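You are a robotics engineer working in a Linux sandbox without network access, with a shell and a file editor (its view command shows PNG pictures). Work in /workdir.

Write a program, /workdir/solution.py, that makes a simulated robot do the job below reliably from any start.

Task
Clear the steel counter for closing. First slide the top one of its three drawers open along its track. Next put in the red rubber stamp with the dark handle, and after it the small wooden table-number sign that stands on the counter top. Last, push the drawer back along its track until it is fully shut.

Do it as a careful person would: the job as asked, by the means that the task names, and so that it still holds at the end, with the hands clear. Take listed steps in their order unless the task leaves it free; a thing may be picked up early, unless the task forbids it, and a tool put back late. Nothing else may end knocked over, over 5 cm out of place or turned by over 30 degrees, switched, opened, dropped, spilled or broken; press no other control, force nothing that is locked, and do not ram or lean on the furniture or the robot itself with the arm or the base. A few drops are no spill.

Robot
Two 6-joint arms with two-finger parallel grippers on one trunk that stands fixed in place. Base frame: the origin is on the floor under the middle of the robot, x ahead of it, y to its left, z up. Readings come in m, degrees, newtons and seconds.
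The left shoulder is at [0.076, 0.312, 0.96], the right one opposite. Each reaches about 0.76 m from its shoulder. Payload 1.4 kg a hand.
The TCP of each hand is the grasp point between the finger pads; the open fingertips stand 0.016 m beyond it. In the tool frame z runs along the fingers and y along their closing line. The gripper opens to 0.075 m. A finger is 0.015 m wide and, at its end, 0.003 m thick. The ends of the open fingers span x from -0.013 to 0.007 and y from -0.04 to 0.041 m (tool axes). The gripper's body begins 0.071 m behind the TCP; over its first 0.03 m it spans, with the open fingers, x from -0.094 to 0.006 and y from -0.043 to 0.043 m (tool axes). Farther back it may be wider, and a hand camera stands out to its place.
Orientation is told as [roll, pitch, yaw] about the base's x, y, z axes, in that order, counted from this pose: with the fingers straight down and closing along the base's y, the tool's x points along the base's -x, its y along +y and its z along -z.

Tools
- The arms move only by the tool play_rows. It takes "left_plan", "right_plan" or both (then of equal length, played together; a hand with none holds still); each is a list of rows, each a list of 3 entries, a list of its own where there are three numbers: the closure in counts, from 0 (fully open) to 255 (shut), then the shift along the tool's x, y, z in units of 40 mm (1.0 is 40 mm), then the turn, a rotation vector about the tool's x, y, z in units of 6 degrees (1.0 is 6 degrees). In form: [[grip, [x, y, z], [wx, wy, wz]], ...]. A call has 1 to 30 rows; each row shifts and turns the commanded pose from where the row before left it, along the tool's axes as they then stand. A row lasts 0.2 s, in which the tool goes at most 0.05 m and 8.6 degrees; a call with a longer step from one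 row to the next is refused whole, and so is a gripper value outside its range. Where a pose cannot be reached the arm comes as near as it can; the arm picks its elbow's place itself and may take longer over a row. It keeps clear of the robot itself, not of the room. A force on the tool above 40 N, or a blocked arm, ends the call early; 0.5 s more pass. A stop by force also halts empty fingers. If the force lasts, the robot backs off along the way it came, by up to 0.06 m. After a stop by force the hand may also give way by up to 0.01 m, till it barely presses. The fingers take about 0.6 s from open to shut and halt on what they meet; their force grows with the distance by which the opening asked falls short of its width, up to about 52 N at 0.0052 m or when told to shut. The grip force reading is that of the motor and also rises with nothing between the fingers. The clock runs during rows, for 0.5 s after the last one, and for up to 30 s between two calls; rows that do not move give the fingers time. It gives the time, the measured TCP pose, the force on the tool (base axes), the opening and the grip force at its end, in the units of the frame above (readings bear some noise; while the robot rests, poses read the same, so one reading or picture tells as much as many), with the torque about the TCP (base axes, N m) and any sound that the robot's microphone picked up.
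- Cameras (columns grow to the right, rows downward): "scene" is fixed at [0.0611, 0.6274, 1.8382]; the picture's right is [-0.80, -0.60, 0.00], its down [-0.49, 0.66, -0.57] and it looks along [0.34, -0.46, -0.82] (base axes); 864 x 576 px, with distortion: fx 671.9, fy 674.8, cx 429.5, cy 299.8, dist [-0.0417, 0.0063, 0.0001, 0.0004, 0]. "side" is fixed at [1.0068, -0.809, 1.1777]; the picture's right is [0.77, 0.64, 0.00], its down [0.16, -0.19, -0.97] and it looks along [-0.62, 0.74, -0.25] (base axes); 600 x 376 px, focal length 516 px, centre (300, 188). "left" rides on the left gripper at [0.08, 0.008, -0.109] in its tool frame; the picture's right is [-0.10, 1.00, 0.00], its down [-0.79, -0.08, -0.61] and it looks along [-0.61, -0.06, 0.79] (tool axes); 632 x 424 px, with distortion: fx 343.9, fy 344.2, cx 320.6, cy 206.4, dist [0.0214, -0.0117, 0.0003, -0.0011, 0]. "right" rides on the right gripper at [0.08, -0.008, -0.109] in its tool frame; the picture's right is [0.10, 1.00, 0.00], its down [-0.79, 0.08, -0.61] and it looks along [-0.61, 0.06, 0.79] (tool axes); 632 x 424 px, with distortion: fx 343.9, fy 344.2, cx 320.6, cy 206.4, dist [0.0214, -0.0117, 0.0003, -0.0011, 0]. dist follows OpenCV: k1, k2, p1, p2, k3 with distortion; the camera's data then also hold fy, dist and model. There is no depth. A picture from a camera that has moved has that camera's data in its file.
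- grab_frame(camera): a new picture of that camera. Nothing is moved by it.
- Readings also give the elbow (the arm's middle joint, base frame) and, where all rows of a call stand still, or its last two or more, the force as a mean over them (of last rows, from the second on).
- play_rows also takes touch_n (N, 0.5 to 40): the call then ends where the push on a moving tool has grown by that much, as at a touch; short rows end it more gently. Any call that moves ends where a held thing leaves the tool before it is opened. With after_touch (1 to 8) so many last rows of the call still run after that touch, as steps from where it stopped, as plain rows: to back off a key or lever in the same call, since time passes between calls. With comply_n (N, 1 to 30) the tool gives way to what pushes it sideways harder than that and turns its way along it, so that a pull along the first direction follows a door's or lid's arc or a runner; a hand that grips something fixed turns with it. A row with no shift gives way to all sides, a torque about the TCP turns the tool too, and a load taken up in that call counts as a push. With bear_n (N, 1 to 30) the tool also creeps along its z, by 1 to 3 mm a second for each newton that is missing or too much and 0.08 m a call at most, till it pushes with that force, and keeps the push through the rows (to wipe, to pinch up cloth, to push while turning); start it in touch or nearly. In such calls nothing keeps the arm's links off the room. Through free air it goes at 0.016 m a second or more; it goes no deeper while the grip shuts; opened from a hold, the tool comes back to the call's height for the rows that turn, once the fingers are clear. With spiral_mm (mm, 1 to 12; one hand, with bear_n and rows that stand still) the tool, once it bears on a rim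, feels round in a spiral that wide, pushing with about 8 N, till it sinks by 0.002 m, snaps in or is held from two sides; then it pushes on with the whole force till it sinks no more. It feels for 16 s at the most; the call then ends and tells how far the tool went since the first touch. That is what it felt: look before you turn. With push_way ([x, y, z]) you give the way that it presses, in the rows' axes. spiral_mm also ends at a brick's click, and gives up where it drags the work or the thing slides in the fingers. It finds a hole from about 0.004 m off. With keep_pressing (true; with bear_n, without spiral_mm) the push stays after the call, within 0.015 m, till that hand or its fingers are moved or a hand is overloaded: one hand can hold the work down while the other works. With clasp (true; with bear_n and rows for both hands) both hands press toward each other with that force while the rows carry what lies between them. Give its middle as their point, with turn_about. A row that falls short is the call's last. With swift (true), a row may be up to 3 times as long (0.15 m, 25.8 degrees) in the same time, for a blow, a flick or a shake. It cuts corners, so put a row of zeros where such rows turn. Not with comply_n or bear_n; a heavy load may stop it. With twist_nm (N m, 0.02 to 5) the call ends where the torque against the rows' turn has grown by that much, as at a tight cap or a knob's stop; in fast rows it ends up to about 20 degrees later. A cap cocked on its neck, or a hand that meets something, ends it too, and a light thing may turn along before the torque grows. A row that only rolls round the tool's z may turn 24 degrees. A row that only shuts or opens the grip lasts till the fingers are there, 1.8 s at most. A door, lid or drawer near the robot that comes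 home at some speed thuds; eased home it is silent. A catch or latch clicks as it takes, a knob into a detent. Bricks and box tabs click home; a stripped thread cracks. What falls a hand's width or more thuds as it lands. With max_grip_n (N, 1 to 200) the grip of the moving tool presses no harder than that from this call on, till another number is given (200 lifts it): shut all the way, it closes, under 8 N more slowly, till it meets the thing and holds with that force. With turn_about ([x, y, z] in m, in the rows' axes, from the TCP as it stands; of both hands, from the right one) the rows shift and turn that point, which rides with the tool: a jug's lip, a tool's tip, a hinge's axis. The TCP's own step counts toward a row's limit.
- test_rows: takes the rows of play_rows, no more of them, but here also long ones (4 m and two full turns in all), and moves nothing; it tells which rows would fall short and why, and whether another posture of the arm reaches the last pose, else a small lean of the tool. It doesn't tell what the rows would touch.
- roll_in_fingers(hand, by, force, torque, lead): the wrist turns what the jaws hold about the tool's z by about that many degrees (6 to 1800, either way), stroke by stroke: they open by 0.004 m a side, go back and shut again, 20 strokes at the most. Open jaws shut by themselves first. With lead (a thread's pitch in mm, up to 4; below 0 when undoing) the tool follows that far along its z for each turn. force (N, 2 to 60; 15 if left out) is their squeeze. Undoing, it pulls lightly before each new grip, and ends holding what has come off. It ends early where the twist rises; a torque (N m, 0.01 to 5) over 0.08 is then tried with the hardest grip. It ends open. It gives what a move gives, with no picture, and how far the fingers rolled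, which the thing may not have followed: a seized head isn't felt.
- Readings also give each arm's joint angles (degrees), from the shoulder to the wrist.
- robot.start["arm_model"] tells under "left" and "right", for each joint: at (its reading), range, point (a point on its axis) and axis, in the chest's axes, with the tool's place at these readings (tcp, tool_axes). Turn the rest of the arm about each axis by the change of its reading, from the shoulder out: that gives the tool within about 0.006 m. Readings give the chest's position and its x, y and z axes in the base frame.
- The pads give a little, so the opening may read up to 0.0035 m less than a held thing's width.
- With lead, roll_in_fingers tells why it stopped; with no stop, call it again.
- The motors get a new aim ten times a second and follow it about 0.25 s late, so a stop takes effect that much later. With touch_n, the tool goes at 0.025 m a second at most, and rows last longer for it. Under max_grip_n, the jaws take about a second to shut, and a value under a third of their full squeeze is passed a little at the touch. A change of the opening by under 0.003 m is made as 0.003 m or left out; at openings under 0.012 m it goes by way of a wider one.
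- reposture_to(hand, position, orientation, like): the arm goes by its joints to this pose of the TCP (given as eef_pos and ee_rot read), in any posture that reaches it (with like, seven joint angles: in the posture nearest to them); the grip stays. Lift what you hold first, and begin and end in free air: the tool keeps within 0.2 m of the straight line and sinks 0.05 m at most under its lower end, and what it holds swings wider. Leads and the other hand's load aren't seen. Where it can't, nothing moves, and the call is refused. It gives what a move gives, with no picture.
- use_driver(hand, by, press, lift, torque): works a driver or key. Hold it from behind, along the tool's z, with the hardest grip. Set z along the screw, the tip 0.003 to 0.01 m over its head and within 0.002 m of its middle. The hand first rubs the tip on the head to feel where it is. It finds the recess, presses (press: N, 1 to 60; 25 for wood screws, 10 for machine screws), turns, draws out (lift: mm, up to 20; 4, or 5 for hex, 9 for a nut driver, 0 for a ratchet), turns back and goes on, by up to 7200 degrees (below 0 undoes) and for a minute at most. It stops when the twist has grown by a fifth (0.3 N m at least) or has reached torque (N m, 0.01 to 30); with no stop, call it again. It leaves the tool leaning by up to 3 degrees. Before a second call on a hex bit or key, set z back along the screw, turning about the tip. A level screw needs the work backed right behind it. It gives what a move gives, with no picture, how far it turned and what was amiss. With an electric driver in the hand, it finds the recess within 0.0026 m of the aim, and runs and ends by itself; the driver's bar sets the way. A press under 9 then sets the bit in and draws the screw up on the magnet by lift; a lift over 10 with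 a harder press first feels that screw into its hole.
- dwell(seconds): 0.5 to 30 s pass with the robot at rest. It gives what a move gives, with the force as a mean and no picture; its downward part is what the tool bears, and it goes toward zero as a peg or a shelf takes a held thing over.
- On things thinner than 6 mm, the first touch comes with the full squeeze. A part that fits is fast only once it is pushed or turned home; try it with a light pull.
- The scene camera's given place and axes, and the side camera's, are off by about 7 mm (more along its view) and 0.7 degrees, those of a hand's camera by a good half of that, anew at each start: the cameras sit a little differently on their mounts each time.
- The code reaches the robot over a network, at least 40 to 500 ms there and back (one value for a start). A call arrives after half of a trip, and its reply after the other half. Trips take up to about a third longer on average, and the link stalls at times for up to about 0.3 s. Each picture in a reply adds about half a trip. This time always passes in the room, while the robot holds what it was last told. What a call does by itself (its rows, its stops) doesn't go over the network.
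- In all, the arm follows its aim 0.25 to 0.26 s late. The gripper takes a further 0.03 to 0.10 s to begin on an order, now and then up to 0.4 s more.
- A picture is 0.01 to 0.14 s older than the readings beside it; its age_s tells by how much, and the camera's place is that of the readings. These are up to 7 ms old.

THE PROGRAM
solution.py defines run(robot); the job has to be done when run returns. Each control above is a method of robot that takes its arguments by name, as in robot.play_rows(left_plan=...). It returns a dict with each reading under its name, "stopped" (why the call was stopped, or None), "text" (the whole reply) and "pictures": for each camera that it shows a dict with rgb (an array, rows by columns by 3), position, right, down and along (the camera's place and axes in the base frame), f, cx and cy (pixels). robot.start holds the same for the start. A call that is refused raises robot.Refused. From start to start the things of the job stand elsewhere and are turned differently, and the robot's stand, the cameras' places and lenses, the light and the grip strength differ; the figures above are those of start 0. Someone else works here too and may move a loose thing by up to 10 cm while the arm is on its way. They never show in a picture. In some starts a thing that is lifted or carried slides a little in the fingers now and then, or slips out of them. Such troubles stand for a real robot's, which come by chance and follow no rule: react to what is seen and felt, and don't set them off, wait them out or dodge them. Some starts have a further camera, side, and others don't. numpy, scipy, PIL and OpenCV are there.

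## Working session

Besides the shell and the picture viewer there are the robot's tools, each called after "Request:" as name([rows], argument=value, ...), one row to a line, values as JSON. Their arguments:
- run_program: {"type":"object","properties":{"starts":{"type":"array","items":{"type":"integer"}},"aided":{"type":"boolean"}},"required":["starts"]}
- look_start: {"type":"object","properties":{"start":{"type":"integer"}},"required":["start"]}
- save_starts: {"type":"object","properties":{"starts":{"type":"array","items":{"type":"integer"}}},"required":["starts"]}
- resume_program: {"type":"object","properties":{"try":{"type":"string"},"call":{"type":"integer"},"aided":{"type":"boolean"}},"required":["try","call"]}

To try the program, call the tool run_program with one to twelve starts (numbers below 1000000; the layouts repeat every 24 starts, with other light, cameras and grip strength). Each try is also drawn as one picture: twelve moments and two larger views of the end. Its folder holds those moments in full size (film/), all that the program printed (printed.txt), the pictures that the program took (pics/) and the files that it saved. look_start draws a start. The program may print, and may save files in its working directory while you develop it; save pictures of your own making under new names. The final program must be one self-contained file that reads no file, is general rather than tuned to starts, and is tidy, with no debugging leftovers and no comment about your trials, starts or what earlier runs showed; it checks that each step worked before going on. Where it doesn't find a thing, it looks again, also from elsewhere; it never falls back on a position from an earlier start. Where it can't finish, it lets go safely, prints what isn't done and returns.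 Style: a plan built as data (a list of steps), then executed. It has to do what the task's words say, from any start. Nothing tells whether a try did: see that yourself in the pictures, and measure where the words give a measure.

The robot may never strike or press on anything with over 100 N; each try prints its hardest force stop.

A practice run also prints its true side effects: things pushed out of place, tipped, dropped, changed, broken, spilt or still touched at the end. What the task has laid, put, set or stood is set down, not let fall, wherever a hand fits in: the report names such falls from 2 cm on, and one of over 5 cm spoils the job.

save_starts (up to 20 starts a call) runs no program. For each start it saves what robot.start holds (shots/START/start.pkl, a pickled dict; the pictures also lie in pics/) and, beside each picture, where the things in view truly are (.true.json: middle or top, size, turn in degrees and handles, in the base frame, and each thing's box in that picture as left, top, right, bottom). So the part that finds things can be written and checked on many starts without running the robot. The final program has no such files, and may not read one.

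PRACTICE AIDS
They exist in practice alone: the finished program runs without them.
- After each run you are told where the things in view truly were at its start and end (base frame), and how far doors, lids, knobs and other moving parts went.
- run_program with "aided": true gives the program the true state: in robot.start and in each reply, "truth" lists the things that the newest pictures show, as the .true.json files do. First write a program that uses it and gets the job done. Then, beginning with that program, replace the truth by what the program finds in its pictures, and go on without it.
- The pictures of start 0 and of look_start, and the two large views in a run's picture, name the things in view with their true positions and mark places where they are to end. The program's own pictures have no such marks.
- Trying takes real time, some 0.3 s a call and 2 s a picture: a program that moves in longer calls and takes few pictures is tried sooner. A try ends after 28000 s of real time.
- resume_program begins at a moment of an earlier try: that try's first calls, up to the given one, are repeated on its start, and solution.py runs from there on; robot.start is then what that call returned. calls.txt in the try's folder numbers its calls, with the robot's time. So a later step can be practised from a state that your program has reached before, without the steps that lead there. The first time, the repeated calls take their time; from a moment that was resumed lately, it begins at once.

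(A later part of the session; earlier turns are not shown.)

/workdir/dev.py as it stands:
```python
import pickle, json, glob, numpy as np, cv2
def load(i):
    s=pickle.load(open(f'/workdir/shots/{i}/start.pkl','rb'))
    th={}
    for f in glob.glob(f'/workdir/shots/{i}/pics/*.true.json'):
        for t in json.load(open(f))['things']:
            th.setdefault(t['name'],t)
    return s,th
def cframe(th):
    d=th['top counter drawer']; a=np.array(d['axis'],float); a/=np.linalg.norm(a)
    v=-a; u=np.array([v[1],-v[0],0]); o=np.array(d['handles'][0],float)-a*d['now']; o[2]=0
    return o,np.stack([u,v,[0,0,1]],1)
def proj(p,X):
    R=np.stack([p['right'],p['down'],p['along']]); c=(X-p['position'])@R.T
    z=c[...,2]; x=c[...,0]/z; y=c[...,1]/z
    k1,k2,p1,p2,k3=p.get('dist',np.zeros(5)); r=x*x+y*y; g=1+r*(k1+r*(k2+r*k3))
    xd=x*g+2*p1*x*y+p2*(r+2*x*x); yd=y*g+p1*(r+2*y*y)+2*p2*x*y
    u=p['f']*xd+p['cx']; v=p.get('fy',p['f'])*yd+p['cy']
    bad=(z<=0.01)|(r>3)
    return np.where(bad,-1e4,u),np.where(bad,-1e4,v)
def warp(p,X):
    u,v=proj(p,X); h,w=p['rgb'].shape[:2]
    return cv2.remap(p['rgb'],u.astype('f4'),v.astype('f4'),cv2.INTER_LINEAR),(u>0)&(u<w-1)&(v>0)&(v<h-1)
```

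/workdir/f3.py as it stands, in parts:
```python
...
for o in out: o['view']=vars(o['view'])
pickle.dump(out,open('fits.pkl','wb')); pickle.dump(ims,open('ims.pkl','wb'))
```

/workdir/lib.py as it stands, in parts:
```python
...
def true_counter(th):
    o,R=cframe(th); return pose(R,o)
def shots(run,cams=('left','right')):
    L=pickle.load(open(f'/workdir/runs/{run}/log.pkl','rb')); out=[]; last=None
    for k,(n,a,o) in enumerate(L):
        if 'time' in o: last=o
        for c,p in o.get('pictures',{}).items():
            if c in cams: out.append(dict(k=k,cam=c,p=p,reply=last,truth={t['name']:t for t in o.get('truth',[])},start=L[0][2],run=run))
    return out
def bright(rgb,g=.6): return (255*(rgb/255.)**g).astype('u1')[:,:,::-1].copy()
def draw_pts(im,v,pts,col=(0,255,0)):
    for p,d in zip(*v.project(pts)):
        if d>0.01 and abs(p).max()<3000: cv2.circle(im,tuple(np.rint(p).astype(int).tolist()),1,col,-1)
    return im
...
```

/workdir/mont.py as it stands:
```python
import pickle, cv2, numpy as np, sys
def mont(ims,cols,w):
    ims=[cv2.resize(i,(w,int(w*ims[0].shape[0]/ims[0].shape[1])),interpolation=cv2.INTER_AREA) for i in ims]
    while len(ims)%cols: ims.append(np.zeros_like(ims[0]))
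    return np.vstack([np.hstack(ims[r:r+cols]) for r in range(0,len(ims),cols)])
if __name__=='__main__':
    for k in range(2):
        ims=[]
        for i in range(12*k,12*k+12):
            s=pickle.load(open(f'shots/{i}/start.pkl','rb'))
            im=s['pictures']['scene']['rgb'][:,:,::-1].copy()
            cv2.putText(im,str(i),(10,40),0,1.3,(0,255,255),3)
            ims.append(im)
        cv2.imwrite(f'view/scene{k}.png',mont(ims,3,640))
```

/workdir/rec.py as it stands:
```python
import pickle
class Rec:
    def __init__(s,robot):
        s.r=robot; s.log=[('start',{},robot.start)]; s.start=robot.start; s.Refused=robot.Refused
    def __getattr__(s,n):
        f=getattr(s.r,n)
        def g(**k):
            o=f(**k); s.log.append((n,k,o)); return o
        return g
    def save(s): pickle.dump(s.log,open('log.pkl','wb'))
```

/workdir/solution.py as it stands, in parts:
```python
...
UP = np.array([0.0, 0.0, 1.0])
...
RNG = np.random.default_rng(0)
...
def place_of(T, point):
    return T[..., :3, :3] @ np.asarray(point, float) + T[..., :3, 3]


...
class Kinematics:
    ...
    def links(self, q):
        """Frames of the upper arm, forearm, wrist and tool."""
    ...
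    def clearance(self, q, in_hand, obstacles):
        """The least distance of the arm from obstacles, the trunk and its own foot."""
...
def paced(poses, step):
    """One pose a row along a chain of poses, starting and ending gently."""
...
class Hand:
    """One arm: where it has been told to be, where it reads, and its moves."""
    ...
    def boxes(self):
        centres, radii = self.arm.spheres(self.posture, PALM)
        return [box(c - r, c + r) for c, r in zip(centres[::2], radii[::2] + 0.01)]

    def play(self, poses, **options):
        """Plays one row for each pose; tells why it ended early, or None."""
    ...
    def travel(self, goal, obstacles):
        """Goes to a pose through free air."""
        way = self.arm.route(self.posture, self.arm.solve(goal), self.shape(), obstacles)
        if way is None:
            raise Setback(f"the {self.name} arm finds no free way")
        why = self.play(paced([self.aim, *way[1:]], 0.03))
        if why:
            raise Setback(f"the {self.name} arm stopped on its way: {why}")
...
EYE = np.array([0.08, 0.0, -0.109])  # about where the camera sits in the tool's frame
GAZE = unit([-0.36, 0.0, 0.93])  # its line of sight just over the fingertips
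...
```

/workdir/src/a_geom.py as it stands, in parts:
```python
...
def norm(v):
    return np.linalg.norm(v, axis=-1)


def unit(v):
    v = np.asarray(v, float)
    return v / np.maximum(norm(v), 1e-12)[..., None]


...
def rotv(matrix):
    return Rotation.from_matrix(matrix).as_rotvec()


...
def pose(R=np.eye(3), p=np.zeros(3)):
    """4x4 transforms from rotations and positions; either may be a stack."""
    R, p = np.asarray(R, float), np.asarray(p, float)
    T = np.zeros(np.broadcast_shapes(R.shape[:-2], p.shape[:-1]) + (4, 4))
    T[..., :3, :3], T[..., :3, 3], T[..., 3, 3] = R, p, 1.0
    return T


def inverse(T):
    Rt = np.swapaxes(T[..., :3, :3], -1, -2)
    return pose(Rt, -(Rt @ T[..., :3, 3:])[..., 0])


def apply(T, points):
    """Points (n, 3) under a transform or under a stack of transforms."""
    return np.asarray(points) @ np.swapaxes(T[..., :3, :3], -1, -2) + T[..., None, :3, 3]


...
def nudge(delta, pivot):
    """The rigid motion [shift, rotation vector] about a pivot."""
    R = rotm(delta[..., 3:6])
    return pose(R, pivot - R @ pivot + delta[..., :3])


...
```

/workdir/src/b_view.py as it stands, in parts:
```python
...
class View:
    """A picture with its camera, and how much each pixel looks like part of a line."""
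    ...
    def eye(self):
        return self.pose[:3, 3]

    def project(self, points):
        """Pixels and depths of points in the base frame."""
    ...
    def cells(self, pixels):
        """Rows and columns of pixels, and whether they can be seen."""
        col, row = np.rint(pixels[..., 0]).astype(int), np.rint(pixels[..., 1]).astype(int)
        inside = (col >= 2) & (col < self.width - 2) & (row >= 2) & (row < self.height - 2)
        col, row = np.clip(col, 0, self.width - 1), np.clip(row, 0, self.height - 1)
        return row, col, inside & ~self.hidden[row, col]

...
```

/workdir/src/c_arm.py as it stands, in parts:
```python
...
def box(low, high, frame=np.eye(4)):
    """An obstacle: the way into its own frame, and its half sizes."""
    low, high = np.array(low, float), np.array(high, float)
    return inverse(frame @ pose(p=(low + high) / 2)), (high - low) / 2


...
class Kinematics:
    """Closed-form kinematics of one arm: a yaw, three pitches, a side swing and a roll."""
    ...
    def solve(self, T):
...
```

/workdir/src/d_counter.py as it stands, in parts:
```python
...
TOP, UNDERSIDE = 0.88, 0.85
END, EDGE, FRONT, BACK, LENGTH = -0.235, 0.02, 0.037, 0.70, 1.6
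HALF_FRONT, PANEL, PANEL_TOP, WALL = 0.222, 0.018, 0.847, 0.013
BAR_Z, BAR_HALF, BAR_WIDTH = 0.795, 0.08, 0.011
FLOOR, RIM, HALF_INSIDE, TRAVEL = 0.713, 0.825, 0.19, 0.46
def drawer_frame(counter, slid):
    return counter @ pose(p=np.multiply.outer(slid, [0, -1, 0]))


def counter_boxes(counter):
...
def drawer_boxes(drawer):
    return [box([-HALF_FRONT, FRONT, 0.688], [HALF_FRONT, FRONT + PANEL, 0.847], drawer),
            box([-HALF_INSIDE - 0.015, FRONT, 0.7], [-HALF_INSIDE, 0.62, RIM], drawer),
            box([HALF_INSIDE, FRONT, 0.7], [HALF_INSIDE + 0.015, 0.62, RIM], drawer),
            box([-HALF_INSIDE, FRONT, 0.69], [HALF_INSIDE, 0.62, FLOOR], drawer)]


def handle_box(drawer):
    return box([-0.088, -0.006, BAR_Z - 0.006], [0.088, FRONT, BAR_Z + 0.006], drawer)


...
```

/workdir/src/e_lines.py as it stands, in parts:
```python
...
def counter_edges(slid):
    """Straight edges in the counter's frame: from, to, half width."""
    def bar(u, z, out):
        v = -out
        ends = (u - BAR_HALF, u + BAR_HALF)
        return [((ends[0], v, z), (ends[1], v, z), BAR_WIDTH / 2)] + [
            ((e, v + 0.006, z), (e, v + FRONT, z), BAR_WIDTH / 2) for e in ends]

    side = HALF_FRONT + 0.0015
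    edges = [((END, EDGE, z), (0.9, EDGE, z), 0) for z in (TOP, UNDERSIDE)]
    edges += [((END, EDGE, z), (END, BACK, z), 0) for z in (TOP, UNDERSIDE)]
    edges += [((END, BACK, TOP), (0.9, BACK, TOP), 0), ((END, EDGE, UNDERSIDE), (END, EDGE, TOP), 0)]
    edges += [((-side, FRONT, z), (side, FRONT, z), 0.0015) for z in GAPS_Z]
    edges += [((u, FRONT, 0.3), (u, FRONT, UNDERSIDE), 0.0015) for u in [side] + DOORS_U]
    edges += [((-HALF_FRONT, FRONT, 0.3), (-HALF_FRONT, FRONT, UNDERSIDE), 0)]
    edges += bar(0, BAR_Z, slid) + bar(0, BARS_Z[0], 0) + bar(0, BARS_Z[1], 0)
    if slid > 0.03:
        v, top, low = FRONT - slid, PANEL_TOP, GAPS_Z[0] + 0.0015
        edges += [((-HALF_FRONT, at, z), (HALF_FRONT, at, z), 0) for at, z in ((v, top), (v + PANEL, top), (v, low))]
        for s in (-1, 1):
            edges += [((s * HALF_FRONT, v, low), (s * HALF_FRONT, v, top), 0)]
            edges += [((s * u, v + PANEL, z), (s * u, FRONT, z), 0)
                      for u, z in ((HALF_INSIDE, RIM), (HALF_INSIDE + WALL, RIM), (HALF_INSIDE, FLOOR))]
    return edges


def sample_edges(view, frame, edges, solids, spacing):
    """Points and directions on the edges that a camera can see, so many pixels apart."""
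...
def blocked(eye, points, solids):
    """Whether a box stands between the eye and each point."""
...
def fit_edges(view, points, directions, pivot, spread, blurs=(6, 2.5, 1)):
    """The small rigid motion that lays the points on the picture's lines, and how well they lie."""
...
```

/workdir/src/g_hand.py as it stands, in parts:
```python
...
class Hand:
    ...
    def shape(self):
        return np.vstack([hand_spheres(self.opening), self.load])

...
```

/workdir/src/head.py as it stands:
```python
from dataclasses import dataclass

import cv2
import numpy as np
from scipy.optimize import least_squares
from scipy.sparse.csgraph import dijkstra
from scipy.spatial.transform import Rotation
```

View /workdir/view/a.png

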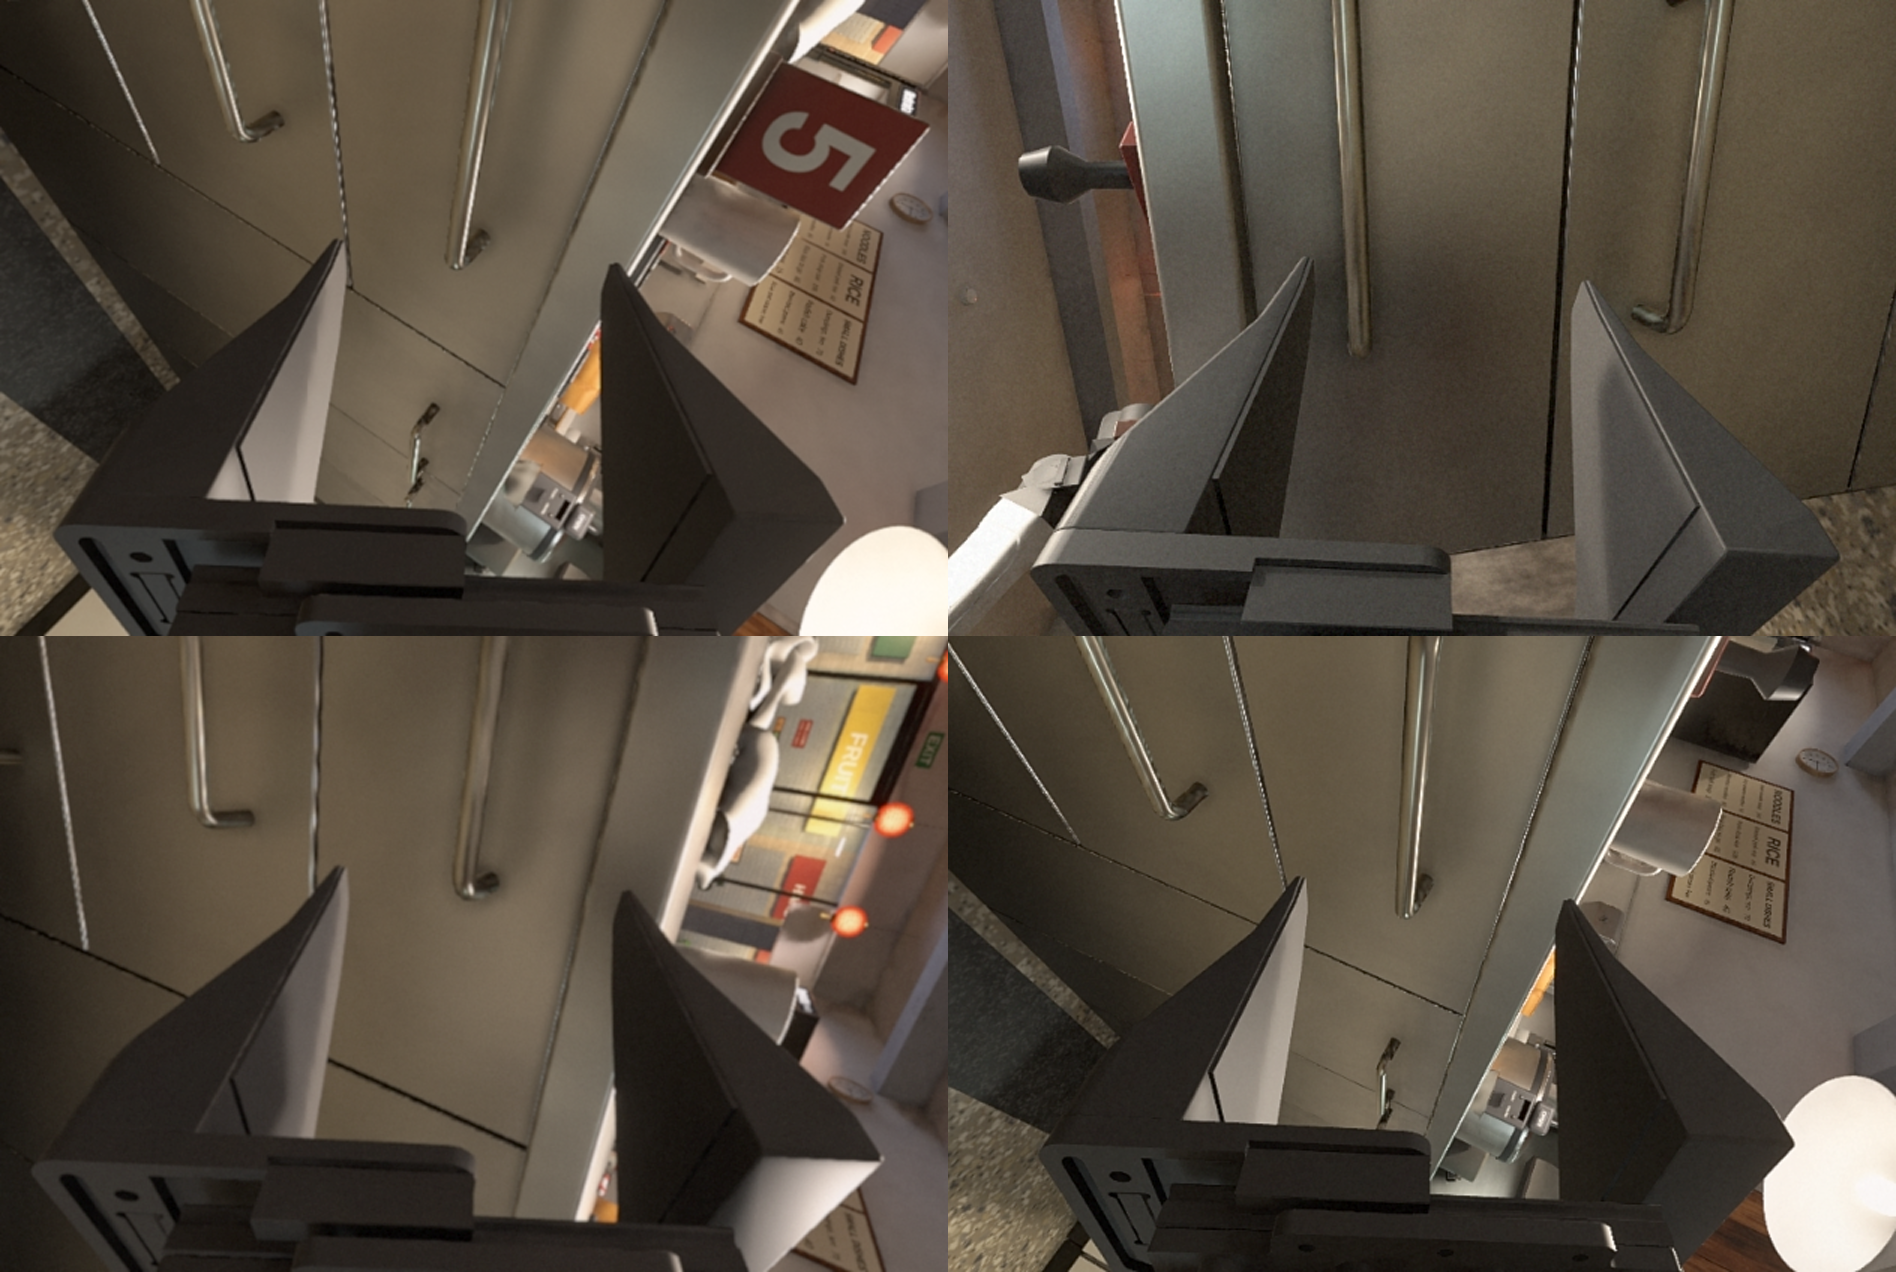

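```bash
cd /workdir && cat > ba.py <<'E'
from lib import *
from scipy.ndimage import map_coordinates, gaussian_filter1d
F=pickle.load(open('fits.pkl','rb'))
D0=dict(END=-.235,EDGE=.02,FRONT=.033,UND=.85,HF=.222,SIDE=.2235,G1=.688,G2=.455,D1=.535,D2=.845,B1=.635,B2=.40,BH=.08,BACK=.7,PT=.847,PAN=.018,RIM=.825,WALL=.013,HI=.19)
names=list(D0)
def edges(d,slid):
    g=type('G',(),d)
    def bar(z,out): return [((-g.BH+.01,-out,z),(g.BH-.01,-out,z),.0055,'bar%.1f'%z)]+[((s*g.BH,-out+.01,z),(s*g.BH,-out+g.FRONT-.002,z),.0055,'leg') for s in(-1,1)]
    E=[((g.END,g.EDGE,TOP),(.9,g.EDGE,TOP),0,'top'),((g.END,g.EDGE,g.UND),(.9,g.EDGE,g.UND),0,'und'),
       ((g.END,g.EDGE,TOP),(g.END,g.BACK,TOP),0,'endtop'),((g.END,g.EDGE,g.UND),(g.END,g.BACK,g.UND),0,'endund'),((g.END,g.BACK,TOP),(.9,g.BACK,TOP),0,'back')]
    E+=[((-g.HF,g.FRONT,z),(g.HF,g.FRONT,z),.0015,'gap') for z in(g.G1,g.G2)]
    E+=[((u,g.FRONT,.2),(u,g.FRONT,.84),.0015,'door') for u in(g.SIDE,g.D1,g.D2)]
    E+=[((-g.HF,g.FRONT,.2),(-g.HF,g.FRONT,.68 if slid>.03 else .84),0,'left')]
    E+=bar(BAR_Z,slid)+bar(g.B1,0)+bar(g.B2,0)
    if slid>.03:
        v=g.FRONT-slid
        E+=[((-g.HF,a,z),(g.HF,a,z),0,n) for a,z,n in((v,g.PT,'pt'),(v+g.PAN,g.PT,'ptb'),(v,g.G1+.0015,'pl'))]
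        for s in(-1,1):
            E+=[((s*g.HF,v,g.G1),(s*g.HF,v,g.PT),0,'ps')]
            E+=[((s*u,v+g.PAN,z),(s*u,g.FRONT,z),0,n) for u,z,n in((g.HI,g.RIM,'rimi'),(g.HI+g.WALL,g.RIM,'rimo'),(g.HI,FLOOR,'floor'))]
    return E
def measure(v,light,P,Dv,half,r):
    px,dep=v.project(P); t=unit(v.project(P+.002*Dv)[0]-px); n=t[:,::-1]*[-1,1]
    w=half*v.focal[0]/dep*norm((px-v.centre)/v.focal*0+[1,0])
    w=np.abs(((v.project(P+half[:,None]*unit(np.cross(P-v.eye,Dv)))[0]-px)*n).sum(1))
    s=np.arange(-40,40.1,.5); a=np.arange(-4,5,1.)
    q=px[:,None,None]+s[None,:,None,None]*n[:,None,None]+a[None,None,:,None]*t[:,None,None]
    prof=cv2.remap(light,q[...,0].reshape(len(P),-1).astype('f4'),q[...,1].reshape(len(P),-1).astype('f4'),cv2.INTER_LINEAR,borderMode=cv2.BORDER_REPLICATE).reshape(q.shape[:3]).mean(2)
    g=np.abs(np.gradient(gaussian_filter1d(prof,1,axis=1),.5,axis=1))
    c=np.where(half>.003,.02,.15)[:,None]; g=g/(g+c)
    cand=np.arange(-r,r+.01,.25); off=np.abs(s[None,None]-cand[None,:,None])-w[:,None,None]
    K=np.clip((1.2-off)/1.5,0,1); Fl=np.clip(1-np.abs(off-3.2)/2,0,1)
    resp=(K*g[:,None]).sum(2)/K.sum(2)-(Fl*g[:,None]).sum(2)/Fl.sum(2)
    k=resp.argmax(1); ok=(k>0)&(k<len(cand)-1)&(resp.max(1)>.04)&v.cells(px)[2]&v.cells(px+5*n)[2]&v.cells(px-5*n)[2]
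    return px+cand[k,None]*n,n,ok
def sample(v,C,d,sl,sp):
    E=edges(d,sl); I=[];S=[]
    sol=counter_boxes(C)[:4]+(drawer_boxes(drawer_frame(C,sl)) if sl>.03 else [box([-.22,.04,.6],[.22,.1,.86],C)])
    for i,(a,b,h,n) in enumerate(E):
        s=np.linspace(.02,.98,300); P=apply(C,np.array(a)+s[:,None]*np.subtract(b,a)); px,dep=v.project(P)
        ok=(dep>.03)&v.cells(px)[2]&~blocked(v.eye,P,sol)
        run=np.cumsum(np.r_[0,norm(np.diff(px,axis=0))]*ok)//sp; ok&=np.r_[False,np.diff(run)>0]
        e=apply(inverse(C),v.eye[None])[0]
        if n=='und' and e[1]>-.04 or n=='endund' and e[0]>-.29 : continue
        if n in('gap','door','left') and e[1]>-.05: continue
        I+=[i]*ok.sum(); S+=list(s[ok])
    return np.array(I,int),np.array(S)
def pts(C,d,sl,I,S):
    E=edges(d,sl); A=np.array([e[0] for e in E])[I];B=np.array([e[1] for e in E])[I]
    return apply(C,A+S[:,None]*(B-A)),unit(B-A)@C[:3,:3].T,np.array([e[2] for e in E])[I]
V=[]
for i in (2,3,4,5,8,9,15,17,18,19,20,22,31,33,34,35,36,38,49,50,51,52,54,65,66,67,68,70):
    o=F[i]; v=View(o['s']['p']); v.hidden=o['view']['hidden']; P0=o['view']['pose']; v.pose=inverse(o['m'])@P0
    V.append(dict(v=v,C=o['C'],sl=o['sl'],P0=P0,sig=np.repeat([.02,.08],3),name=i))
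del F
for i in range(40):
    s,th=load(i); C=true_counter(th)
    for c in('scene','side'):
        v=View(s['pictures'][c]); P0=v.pose.copy()
        p,dd=sample_edges(v,C,counter_edges(0),counter_boxes(C)[:4]+drawer_boxes(C),7)
        m,q=fit_edges(v,p,dd,v.eye,np.repeat([.006,.008],3),(3,1)); v.maps={}
        v.pose=inverse(m)@P0
        if q>.2: V.append(dict(v=v,C=C,sl=0,P0=P0,sig=np.repeat([.005,.007],3),name=f'{c}{i}'))
print(len(V))
for o in V: o['light']=np.log(o['v'].rgb.astype('f4').mean(2)+12)
d=dict(D0); x0=np.array(list(D0.values()))
for it,r in enumerate([6,6,5,4,4,3,3,3,2.5,2.5,2.5,2.5]):
    x=np.array(list(d.values())); H=np.eye(len(x))/.02**2; b=-(x-x0)/.02**2; keep=[]; st={}
    for o in V:
        v=o['v']; I,S=sample(v,o['C'],d,o['sl'],9)
        if len(I)<10: continue
        P,Dv,h=pts(o['C'],d,o['sl'],I,S); m,n,ok=measure(v,o['light'],P,Dv,h,r if isinstance(o['name'],int) else min(r,3))
        I,S,P,m,n,h=I[ok],S[ok],P[ok],m[ok],n[ok],h[ok]
        f=lambda P:((v.project(P)[0]-m)*n).sum(1)
        e=f(P); Jd=np.stack([(f(pts(o['C'],{**d,k:d[k]+1e-4},o['sl'],I,S)[0])-e)/1e-4 for k in names],1)
        Jp=np.stack([(f(apply(inverse(nudge(1e-4*u,v.eye)),P))-e)/1e-4 for u in np.eye(6)],1)
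        w=1/(1+(e/(r/3))**2)**2/np.where(h>.003,2,1)**2/4
        dp=np.r_[v.eye-o['P0'][:3,3],rotv(v.pose[:3,:3]@o['P0'][:3,:3].T)]
        A=Jp.T*w@Jp+np.diag(o['sig']**-2); B=Jp.T*w@Jd; g=-Jp.T*w@e-dp/o['sig']**2; Ai=np.linalg.inv(A)
        H+=Jd.T*w@Jd-B.T@Ai@B; b+=-Jd.T*w@e-B.T@Ai@g; keep.append((o,Ai,B,g)); o['m']=m; o['e']=e; o['P']=P
        E=edges(d,o['sl'])
        for i,ee in zip(I,e): st.setdefault((E[i][3],isinstance(o['name'],int)),[]).append(ee)
    dx=np.linalg.solve(H,b); d=dict(zip(names,x+dx))
    for o,Ai,B,g in keep: o['v'].pose=nudge(Ai@(g-B@dx),o['v'].eye)@o['v'].pose
    print({k:round(float(a),4) for k,a in d.items()})
print(dict(zip(names,(np.sqrt(np.diag(np.linalg.inv(H)))*1000).round(1).tolist())))
for k in sorted(st): print(k,len(st[k]),np.median(np.abs(st[k])).round(2))
ims=[]
for o in V:
    if isinstance(o['name'],int):
        v=o['v']; im=draw_pts(bright(v.rgb),v,o['P'])
        for p in o['m']: im[int(round(p[1])),int(round(p[0]))]=(0,0,255)
        cv2.putText(im,str(o['name']),(5,415),0,.8,(0,255,255),2); ims.append(im)
        print(o['name'],(1000*(v.eye-o['P0'][:3,3])).round(),np.degrees(rotv(v.pose[:3,:3]@o['P0'][:3,:3].T)).round(1),np.median(abs(o['e'])).round(2))
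pickle.dump(ims,open('ims2.pkl','wb'))
E
time python ba.py
```

```text
103
{'END': -0.2368, 'EDGE': 0.0183, 'FRONT': 0.0326, 'UND': 0.8489, 'HF': 0.2233, 'SIDE': 0.2238, 'G1': 0.687, 'G2': 0.4551, 'D1': 0.5332, 'D2': 0.8424, 'B1': 0.6347, 'B2': 0.4028, 'BH': 0.0796, 'BACK': 0.712, 'PT': 0.8469, 'PAN': 0.0091, 'RIM': 0.825, 'WALL': 0.013, 'HI': 0.19}
{'END': -0.2366, 'EDGE': 0.0176, 'FRONT': 0.0318, 'UND': 0.8486, 'HF': 0.223, 'SIDE': 0.2241, 'G1': 0.6869, 'G2': 0.4559, 'D1': 0.5333, 'D2': 0.8424, 'B1': 0.6349, 'B2': 0.4051, 'BH': 0.0795, 'BACK': 0.7148, 'PT': 0.8466, 'PAN': 0.0052, 'RIM': 0.825, 'WALL': 0.013, 'HI': 0.19}
{'END': -0.2361, 'EDGE': 0.0172, 'FRONT': 0.0314, 'UND': 0.8484, 'HF': 0.2224, 'SIDE': 0.2247, 'G1': 0.6868, 'G2': 0.4561, 'D1': 0.534, 'D2': 0.8431, 'B1': 0.6348, 'B2': 0.4059, 'BH': 0.0797, 'BACK': 0.7155, 'PT': 0.8462, 'PAN': 0.003, 'RIM': 0.825, 'WALL': 0.013, 'HI': 0.19}
{'END': -0.2357, 'EDGE': 0.017, 'FRONT': 0.0312, 'UND': 0.8484, 'HF': 0.222, 'SIDE': 0.225, 'G1': 0.6868, 'G2': 0.4561, 'D1': 0.5343, 'D2': 0.8436, 'B1': 0.6347, 'B2': 0.4063, 'BH': 0.0801, 'BACK': 0.7154, 'PT': 0.846, 'PAN': 0.0017, 'RIM': 0.825, 'WALL': 0.013, 'HI': 0.19}
{'END': -0.2357, 'EDGE': 0.0168, 'FRONT': 0.0311, 'UND': 0.8483, 'HF': 0.2219, 'SIDE': 0.2252, 'G1': 0.6867, 'G2': 0.4561, 'D1': 0.5345, 'D2': 0.8438, 'B1': 0.6347, 'B2': 0.4064, 'BH': 0.0802, 'BACK': 0.7153, 'PT': 0.8459, 'PAN': 0.0008, 'RIM': 0.825, 'WALL': 0.013, 'HI': 0.19}
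{'END': -0.2356, 'EDGE': 0.0168, 'FRONT': 0.031, 'UND': 0.8483, 'HF': 0.2218, 'SIDE': 0.2252, 'G1': 0.6867, 'G2': 0.456, 'D1': 0.5346, 'D2': 0.8439, 'B1': 0.6347, 'B2': 0.4064, 'BH': 0.0802, 'BACK': 0.7152, 'PT': 0.8459, 'PAN': 0.0006, 'RIM': 0.825, 'WALL': 0.013, 'HI': 0.19}
{'END': -0.2356, 'EDGE': 0.0167, 'FRONT': 0.031, 'UND': 0.8483, 'HF': 0.2218, 'SIDE': 0.2252, 'G1': 0.6867, 'G2': 0.456, 'D1': 0.5346, 'D2': 0.8439, 'B1': 0.6346, 'B2': 0.4063, 'BH': 0.0802, 'BACK': 0.7151, 'PT': 0.8459, 'PAN': 0.0005, 'RIM': 0.825, 'WALL': 0.013, 'HI': 0.19}
{'END': -0.2356, 'EDGE': 0.0167, 'FRONT': 0.031, 'UND': 0.8483, 'HF': 0.2218, 'SIDE': 0.2253, 'G1': 0.6867, 'G2': 0.4559, 'D1': 0.5347, 'D2': 0.844, 'B1': 0.6346, 'B2': 0.4062, 'BH': 0.0801, 'BACK': 0.7151, 'PT': 0.846, 'PAN': 0.0004, 'RIM': 0.825, 'WALL': 0.013, 'HI': 0.19}
{'END': -0.2356, 'EDGE': 0.0167, 'FRONT': 0.031, 'UND': 0.8483, 'HF': 0.2218, 'SIDE': 0.2252, 'G1': 0.6867, 'G2': 0.4559, 'D1': 0.5347, 'D2': 0.844, 'B1': 0.6346, 'B2': 0.4062, 'BH': 0.0801, 'BACK': 0.7151, 'PT': 0.846, 'PAN': 0.0003, 'RIM': 0.825, 'WALL': 0.013, 'HI': 0.19}
{'END': -0.2356, 'EDGE': 0.0167, 'FRONT': 0.031, 'UND': 0.8483, 'HF': 0.2218, 'SIDE': 0.2252, 'G1': 0.6867, 'G2': 0.4559, 'D1': 0.5346, 'D2': 0.844, 'B1': 0.6346, 'B2': 0.4061, 'BH': 0.08, 'BACK': 0.7151, 'PT': 0.846, 'PAN': 0.0003, 'RIM': 0.825, 'WALL': 0.013, 'HI': 0.19}
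{'END': -0.2356, 'EDGE': 0.0167, 'FRONT': 0.031, 'UND': 0.8483, 'HF': 0.2218, 'SIDE': 0.2252, 'G1': 0.6867, 'G2': 0.4558, 'D1': 0.5347, 'D2': 0.844, 'B1': 0.6347, 'B2': 0.4061, 'BH': 0.0799, 'BACK': 0.7151, 'PT': 0.846, 'PAN': 0.0003, 'RIM': 0.825, 'WALL': 0.013, 'HI': 0.19}
{'END': -0.2356, 'EDGE': 0.0167, 'FRONT': 0.031, 'UND': 0.8483, 'HF': 0.2218, 'SIDE': 0.2253, 'G1': 0.6868, 'G2': 0.4558, 'D1': 0.5347, 'D2': 0.8441, 'B1': 0.6347, 'B2': 0.4061, 'BH': 0.0799, 'BACK': 0.7151, 'PT': 0.846, 'PAN': 0.0002, 'RIM': 0.825, 'WALL': 0.013, 'HI': 0.19}
{'END': 0.8, 'EDGE': 0.4, 'FRONT': 0.5, 'UND': 0.1, 'HF': 0.8, 'SIDE': 0.7, 'G1': 0.3, 'G2': 0.7, 'D1': 0.9, 'D2': 1.1, 'B1': 0.7, 'B2': 1.7, 'BH': 1.2, 'BACK': 1.0, 'PT': 0.4, 'PAN': 1.5, 'RIM': 20.0, 'WALL': 20.0, 'HI': 20.0}
('back', False) 1240 0.25
('back', True) 228 0.25
('bar0.4', False) 154 0.5
('bar0.4', True) 46 1.0
('bar0.6', False) 285 0.5
('bar0.6', True) 192 0.75
('bar0.8', False) 327 0.5
('bar0.8', True) 401 0.75
('door', False) 1857 0.25
('door', True) 646 0.25
('endtop', False) 1324 0.25
('endtop', True) 56 0.25
('endund', False) 250 1.25
('gap', False) 1520 0.5
('gap', True) 739 0.25
('left', False) 886 0.25
('left', True) 120 0.25
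('leg', False) 15 0.75
('leg', True) 39 1.0
('pl', True) 107 0.25
('ps', True) 19 0.25
('pt', True) 130 0.25
('ptb', True) 131 0.25
('top', False) 2742 0.25
('top', True) 816 0.25
('und', False) 2326 0.25
('und', True) 765 0.5
2 [-1. -6. -3.] [ 0.8 -3.1  1. ] 0.25
3 [-2. -9. -3.] [ 0.8 -2.6  1.3] 0.25
4 [ 0. -7. -4.] [ 0.3 -2.5  1.3] 0.5
5 [ -4. -12.  -4.] [ 0.6 -2.7  1.6] 0.75
8 [-11. -16.  -4.] [ 3.6 -2.1  1.9] 0.5
9 [-6. -7. -2.] [ 0.7 -3.5  0.9] 0.25
15 [ 1.  0. -2.] [ 1.3 -0.1 -1.3] 0.25
17 [12. -2.  7.] [ 0.9  0.6 -0. ] 0.5
18 [ 1. -2.  3.] [ 1.8 -0.8 -0.8] 0.25
19 [-11.  -5.  -6.] [ 3.3 -2.4 -1.5] 0.25
20 [-14.   7.   3.] [ 1.1 -1.5 -2. ] 0.5
22 [ 2. -2. -3.] [ 1.6 -1.4 -1.3] 0.25
31 [-0. -4.  1.] [ 2.5  5.7 -2. ] 0.25
33 [-4. -2. -3.] [-5.6  7.6 -2.7] 0.5
34 [  9. -23. -12.] [-4.1  6.6 -0.4] 0.25
35 [ 24.  -8. -33.] [-3.5  6.3  0.8] 0.25
36 [ 11. -10. -17.] [-8.2  6.5  0.2] 0.25
38 [ 17.   0. -22.] [0.7 7.7 0.2] 0.5
49 [-1. -9. -2.] [ 0.2 -2.9  0.9] 0.25
50 [-0. -3.  1.] [-0.3 -2.2  0.6] 0.25
51 [-4. -4. -0.] [-0.2 -2.6  0.6] 0.25
52 [-2.  1.  4.] [-0.8 -2.2 -0.2] 0.25
54 [-5. -2. -8.] [-0.5 -3.5 -0.3] 0.25
65 [0. 0. 2.] [-0.4  0.8 -1. ] 0.25
66 [-3. -2.  2.] [ 0.   0.9 -1.1] 0.25
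67 [-6. -2.  3.] [ 0.7  0.5 -0.3] 0.5
68 [ 2. -5.  3.] [ 0.7  1.  -0.3] 0.5
70 [-4. -3.  2.] [ 0.8 -0.  -0.4] 0.25
real	1m12.019s
user	1m10.698s
sys	0m2.367s
```

```bash
cd /workdir && cat >> ba.py <<'E'
pickle.dump({o['name']:(o['v'].pose,o['P0']) for o in V},open('ba.pkl','wb'))
E
python ba.py >/dev/null; cat > j1.py <<'E'
from lib import *
F=pickle.load(open('fits.pkl','rb')); B=pickle.load(open('ba.pkl','rb'))
for grp in ((2,3,4,5,8,9),(15,17,18,19,20,22),(31,33,34,35,36,38),(49,50,51,52,54),(65,66,67,68,70)):
    s=F[grp[0]]['s']; K=Kinematics(s['start']['arm_model']['right'],s['start']['chest position']); print(s['run'])
    for i in grp:
        T=F[i]['T']; Tt=B[i][0]@inverse(B[i][1])@T
        q=K.solve(T); print(i,np.degrees(q).round(),np.degrees(K.solve(Tt)-q).round(1),((Tt-T)[:3,3]*1000).round(),np.degrees(rotv(T[:3,:3].T@Tt[:3,:3])).round(1))
E
python j1.py
```

```text
003_start1
2 [ 1. 26. 14. 18. 53. 27.] [-0.7 -1.   1.3 -2.   1.6 -1.7] [-1. -4.  5.] [-1.7 -0.8 -2.7]
3 [11. 37. 10.  1. 48. 40.] [-0.9 -0.9  1.6 -1.7  1.8 -2.2] [-2. -6.  3.] [-1.6 -0.2 -2.6]
4 [19. 49.  0. -6. 43. 48.] [-0.5 -0.5  1.  -1.5  1.  -2.1] [-0. -4.  2.] [-1.1 -0.2 -2.6]
5 [23. 57. -9. -7. 40. 51.] [-0.8 -1.6  3.5 -3.   1.5 -2.5] [-5. -9.  2.] [-1.5 -0.1 -2.8]
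8 [ -4.  59. -10.  16.  56.  21.] [-2.  -0.7  2.8 -0.7  5.  -3.7] [-12. -10.   4.] [-4.2  0.6 -1.6]
9 [-11.  56. -11.  31.  58.   7.] [-0.9 -2.1  3.3 -2.2  1.7 -2.7] [-5. -5.  6.] [-1.6 -1.1 -3.1]
004_start16
15 [-0. 27.  3. 60. -0. -0.] [-0.6  0.4 -0.2 -0.2  1.3  0.7] [ 2.  1. -1.] [-1.3 -0.1  1.3]
17 [-43.  23.  25.  57.  53. -74.] [ 1.   1.5 -4.   2.3  0.5  1.6] [12. -2.  8.] [-0.7 -0.1  0.8]
18 [-41.  16.  43.  30.  57.  -2.] [-0.7  0.5 -0.7  0.7  1.9  0.1] [ 2. -2.  5.] [-1.9 -0.4  0.9]
19 [-33.  46.   9.  41.  64.  -1.] [-2.1  0.8  1.5  0.3  3.9 -3. ] [-8. -5.  1.] [-4.2 -1.1  0.3]
20 [-25.  48.  15.  18.  65.  18.] [-0.6 -3.6  7.3 -8.4  1.3  4.2] [-11.   4.   7.] [-2.  -1.9  0.2]
22 [-59.  55.   0.  71.  52. -36.] [-0.5  1.5 -1.6  1.5  2.1 -1. ] [ 4. -3.  1.] [-2.3 -1.   0.4]
004_start11
31 [-0. 27.  3. 60. -0. -0.] [-1.6  3.6 -2.6  4.7  2.4  0.3] [-10.  -2.  -7.] [-2.5  5.7  2. ]
33 [ 27.  49. -10.   2.  37. -77.] [  0.7   3.9 -10.9  15.4  -3.4   1.8] [ -1.  -3. -11.] [-6.2  4.5  6.2]
34 [ 42.  53. -33.  27.   9. -45.] [-2.8  5.5 -9.1 11.4  2.4 -1.1] [  5. -26. -23.] [-5.7  4.7  2.4]
35 [ 40.  73.  -3. -65.  26. -95.] [-2.6  3.4 -5.7  9.1  3.5  0.8] [ 19. -10. -37.] [-5.7 -1.4  4.3]
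36 [ 43.  83. -26. -51.  23. -95.] [-1.6 -2.1  0.6 12.7  1.4 -2.3] [  7. -15. -31.] [-10.1  -0.9   2.5]
38 [  -2.   66.   24.  -73.   67. -106.] [ 0.1 -0.  -4.8 11.8  0.3  0.9] [ 14.   1. -15.] [-2.5 -1.   7.3]
004_start14
49 [-22.  33.  25.  27.  65. -11.] [-1.3  0.3 -1.1  3.2  1.4 -5.4] [-1. -7.  3.] [-1.2 -0.6 -2.7]
50 [ 7.  1. 44.  6. 22. 17.] [-0.3 -1.7  1.  -1.1  0.2 -1.1] [ 0. -2.  6.] [-0.5 -1.6 -1.5]
51 [-10.  45.  12.   4.  59.  40.] [-0.5 -1.3  1.5 -1.5  0.8 -1.6] [-3. -3.  5.] [-1.1 -0.4 -2.4]
52 [ -4.  51.  10. -10.  55.  52.] [ 0.  -1.9  1.8 -1.8 -0.7 -0.4] [-0. -1.  7.] [-0.4 -1.2 -2. ]
54 [-44.  46.  19.  56.  59. -27.] [-1.2 -0.1  1.1 -0.7  1.4 -3.6] [-2. -3. -2.] [-1.4 -1.6 -2.9]
004_start3
65 [ 10.  47. -20.  46.  50. -76.] [ 0.1  0.5 -1.4  0.6 -0.6  1.5] [2. 0. 1.] [0.2 0.5 1.2]
66 [ 24.  36.  -7.  31.  28. -35.] [-0.3 -0.2 -0.1  0.6 -0.1  1. ] [-0. -3.  1.] [0.1 0.2 1.4]
67 [ 18.  51.   9. -27.  47.  57.] [-0.2 -1.1  2.2 -1.6  0.3  1.1] [-5. -3.  3.] [-0.5 -0.1  0.8]
68 [ 23.  61.  -4. -27.  43.  61.] [-0.8 -0.1  0.1  0.   1.   0.9] [ 2. -6.  2.] [-0.3  0.2  1.2]
70 [-22.  73. -38.  63.  68. -17.] [-0.7 -0.4  0.7  1.1  0.7 -1.1] [-4. -3.  3.] [-0.8 -0.4  0.4]
```

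```bash
cd /workdir && sed -i 's/^TOP, UNDERSIDE = .*/TOP, UNDERSIDE = 0.88, 0.849/; s/^END, EDGE, FRONT, BACK, LENGTH = .*/END, EDGE, FRONT, BACK, LENGTH = -0.2355, 0.0165, 0.031, 0.715, 1.6/; s/^HALF_FRONT, PANEL, PANEL_TOP, WALL = .*/HALF_FRONT, PANEL, PANEL_TOP, WALL = 0.222, 0.018, 0.846, 0.013/' src/d_counter.py && sed -i 's/^GAPS_Z, DOORS_U, BARS_Z, BASE_Z = .*/GAPS_Z, DOORS_U, BARS_Z = [0.687, 0.456], [0.225, 0.535, 0.844], [0.635, 0.405]/; s/for u in \[side\] + DOORS_U/for u in DOORS_U/' src/e_lines.py && cat > ex3.py <<'E'
np.set_printoptions(precision=4,suppress=True,linewidth=200)
def run(robot):
    r=Rec(robot)
    try: go(r)
    finally: r.save()
def go(robot):
    s=robot.start
    th={t['name']:t for t in s['truth']}
    d=th['top counter drawer']; v=-unit(d['axis']); u=np.array([v[1],-v[0],0]); C=pose(np.stack([u,v,UP],1),np.array(d['handles'][0])*[1,1,0])
    L,R=Hand(robot,'left'),Hand(robot,'right')
    tb=[box([-.25,0,.88],[.5,.7,.99],C)]
    def obs(h): return counter_boxes(C)+drawer_boxes(C)+[handle_box(C)]+tb+(L if h is R else R).boxes()
    for h in (R,L):
        home=h.now; O=obs(h)
        q=RNG.uniform(h.arm.limits[:,0]+.12,h.arm.limits[:,1]-.12,(400000,6))
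        T=h.arm.links(q)[3]; Tc=inverse(C)@T; e=place_of(Tc,EYE); g=Tc[:,:3,:3]@GAZE
        ok=(e[:,1]<-.14)&(e[:,1]>-.45)&(e[:,2]>.75)&(e[:,2]<1.15)&((unit([-.08,.03,.72]-e)*g).sum(1)>.95)&(T[:,0,3]>.2)&(abs(e[:,0])<.45)
        q=q[ok]; q=q[h.arm.clearance(q,h.shape(),O)>.055]; print(h.name,len(q))
        for k in range(min(16,len(q))):
            try: h.travel(h.arm.links(q[k])[3],O)
            except Setback as e: print(e); continue
            robot.grab_frame(camera=h.name)
            if k%5==4:
                for sgn in(1,-1):
                    T0=h.aim; h.play(paced([T0,h.arm.links(h.arm.solve(T0)+sgn*.07)[3]],.02)); h.play(paced([h.aim,T0],.02)); robot.grab_frame(camera=h.name)
        h.travel(home,O)
E
cat src/head.py src/?_*.py rec.py ex3.py > solution.py
```

```text
(no output)
```

Request:
run_program(starts=[11,1,5,12], aided=true)

```text
start 11: the program crashed; ended at 200 s after 79 calls; force stops 0; side effects: none; picture: runs/005_start11/film.png
truly, at the start (base frame, m): top counter drawer middle [0.601, 0.493, 0.744], slid to 0.0 (shut 0.0, open 0.46); paid stamp middle [0.599, 0.323, 0.916], turned -29.0 degrees; table number middle [0.4, 0.405, 0.921], turned 140.0 degrees; dish cloth middle [0.472, 0.847, 0.897], its own corners [[0.574, 0.837, 0.891], [0.456, 0.816, 0.881], [0.361, 0.887, 0.881], [0.573, 0.907, 0.881]], 34% lying open
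truly, at the end (base frame, m): top counter drawer middle [0.601, 0.493, 0.744], slid to 0.0 (shut 0.0, open 0.46); paid stamp middle [0.599, 0.323, 0.916], turned -29.0 degrees; table number middle [0.4, 0.405, 0.921], turned 140.0 degrees
truly, parts that move: top counter drawer slides from 0 (shut) to 460 (open) mm: 0 at the start, 0 to 0 on the way, 0 at the end
right 763
left 88
the left arm finds no free way
the left arm finds no free way
the left arm finds no free way
the left arm finds no free way
the left arm finds no free way
the left arm finds no free way
the left arm finds no free way
the left arm finds no free way
the left arm finds no free way
Traceback (most recent call last):
  File "solution.py", line 669, in run
    try: go(r)
         ~~^^^
  File "solution.py", line 691, in go
    h.travel(home,O)
    ~~~~~~~~^^^^^^^^
  File "solution.py", line 578, in travel
    raise Setback(f"the {self.name} arm finds no free way")
<run_path>.Setback: the left arm finds no free way

start 1: the program ran to its end; ended at 137 s after 62 calls; force stops 0; side effects: none; picture: runs/005_start1/film.png
truly, at the start (base frame, m): top counter drawer middle [0.551, 0.343, 0.744], slid to 0.0 (shut 0.0, open 0.46); paid stamp middle [0.455, 0.244, 0.916], turned -100.0 degrees; table number middle [0.555, 0.216, 0.921], turned 160.0 degrees; dish cloth middle [0.422, 0.697, 0.897], its own corners [[0.524, 0.687, 0.891], [0.406, 0.666, 0.881], [0.311, 0.737, 0.881], [0.523, 0.757, 0.881]], 34% lying open; dish cloth middle [0.6, 0.611, 0.898], its own corners [[0.645, 0.714, 0.881], [0.601, 0.642, 0.881], [0.609, 0.571, 0.881], [0.69, 0.599, 0.881]], 27% lying open
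truly, at the end (base frame, m): top counter drawer middle [0.551, 0.343, 0.744], slid to 0.0 (shut 0.0, open 0.46); paid stamp middle [0.455, 0.244, 0.916], turned -100.0 degrees; table number middle [0.555, 0.216, 0.921], turned 160.0 degrees; dish cloth middle [0.422, 0.697, 0.897], its own corners [[0.524, 0.687, 0.891], [0.406, 0.666, 0.881], [0.311, 0.737, 0.881], [0.523, 0.757, 0.881]], 34% lying open; dish cloth middle [0.6, 0.611, 0.898], its own corners [[0.645, 0.714, 0.881], [0.601, 0.642, 0.881], [0.609, 0.571, 0.881], [0.69, 0.599, 0.881]], 27% lying open
truly, parts that move: top counter drawer slides from 0 (shut) to 460 (open) mm: 0 at the start, 0 to 0 on the way, 0 at the end
right 1030
left 4

start 5: the program crashed; ended at 222 s after 101 calls; force stops 0; side effects: none; picture: runs/005_start5/film.png
truly, at the start (base frame, m): top counter drawer middle [0.601, 0.393, 0.744], slid to 0.0 (shut 0.0, open 0.46); paid stamp middle [0.557, 0.276, 0.916], turned 178.0 degrees; table number middle [0.452, 0.351, 0.921], turned 94.0 degrees; dish cloth middle [0.472, 0.747, 0.897], its own corners [[0.574, 0.737, 0.891], [0.456, 0.716, 0.881], [0.361, 0.787, 0.881], [0.573, 0.807, 0.881]], 34% lying open; dish cloth middle [0.65, 0.661, 0.898], its own corners [[0.695, 0.764, 0.881], [0.651, 0.692, 0.881], [0.659, 0.621, 0.881], [0.74, 0.649, 0.881]], 27% lying open
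truly, at the end (base frame, m): top counter drawer middle [0.601, 0.393, 0.744], slid to 0.0 (shut 0.0, open 0.46); paid stamp middle [0.557, 0.276, 0.916], turned 178.0 degrees; table number middle [0.452, 0.351, 0.921], turned 94.0 degrees
truly, parts that move: top counter drawer slides from 0 (shut) to 460 (open) mm: 0 at the start, 0 to 0 on the way, 0 at the end; middle counter drawer slides from 0 (shut) to 460 (open) mm: 0 at the start, 0 to 0 on the way, 0 at the end
right 1029
left 25
the left arm finds no free way
Traceback (most recent call last):
  File "solution.py", line 669, in run
    try: go(r)
         ~~^^^
  File "solution.py", line 691, in go
    h.travel(home,O)
    ~~~~~~~~^^^^^^^^
  File "solution.py", line 578, in travel
    raise Setback(f"the {self.name} arm finds no free way")
<run_path>.Setback: the left arm finds no free way

start 12: the program ran to its end; ended at 197 s after 106 calls; force stops 0; side effects: none; picture: runs/005_start12/film.png
truly, at the start (base frame, m): top counter drawer middle [0.551, 0.443, 0.744], slid to 0.0 (shut 0.0, open 0.46); paid stamp middle [0.542, 0.248, 0.916], turned -138.0 degrees; table number middle [0.369, 0.446, 0.921], turned -70.0 degrees; dish cloth middle [0.422, 0.797, 0.897], its own corners [[0.524, 0.787, 0.891], [0.406, 0.766, 0.881], [0.311, 0.837, 0.881], [0.523, 0.857, 0.881]], 34% lying open
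truly, at the end (base frame, m): top counter drawer middle [0.551, 0.443, 0.744], slid to 0.0 (shut 0.0, open 0.46); paid stamp middle [0.542, 0.248, 0.916], turned -138.0 degrees; table number middle [0.369, 0.446, 0.921], turned -70.0 degrees; dish cloth middle [0.422, 0.797, 0.897], its own corners [[0.524, 0.787, 0.891], [0.406, 0.766, 0.881], [0.311, 0.837, 0.881], [0.523, 0.857, 0.881]], 34% lying open
truly, parts that move: top counter drawer slides from 0 (shut) to 460 (open) mm: 0 at the start, 0 to 0 on the way, 0 at the end; middle counter drawer slides from 0 (shut) to 460 (open) mm: 0 at the start, 0 to 0 on the way, 0 at the end
right 915
left 26
```

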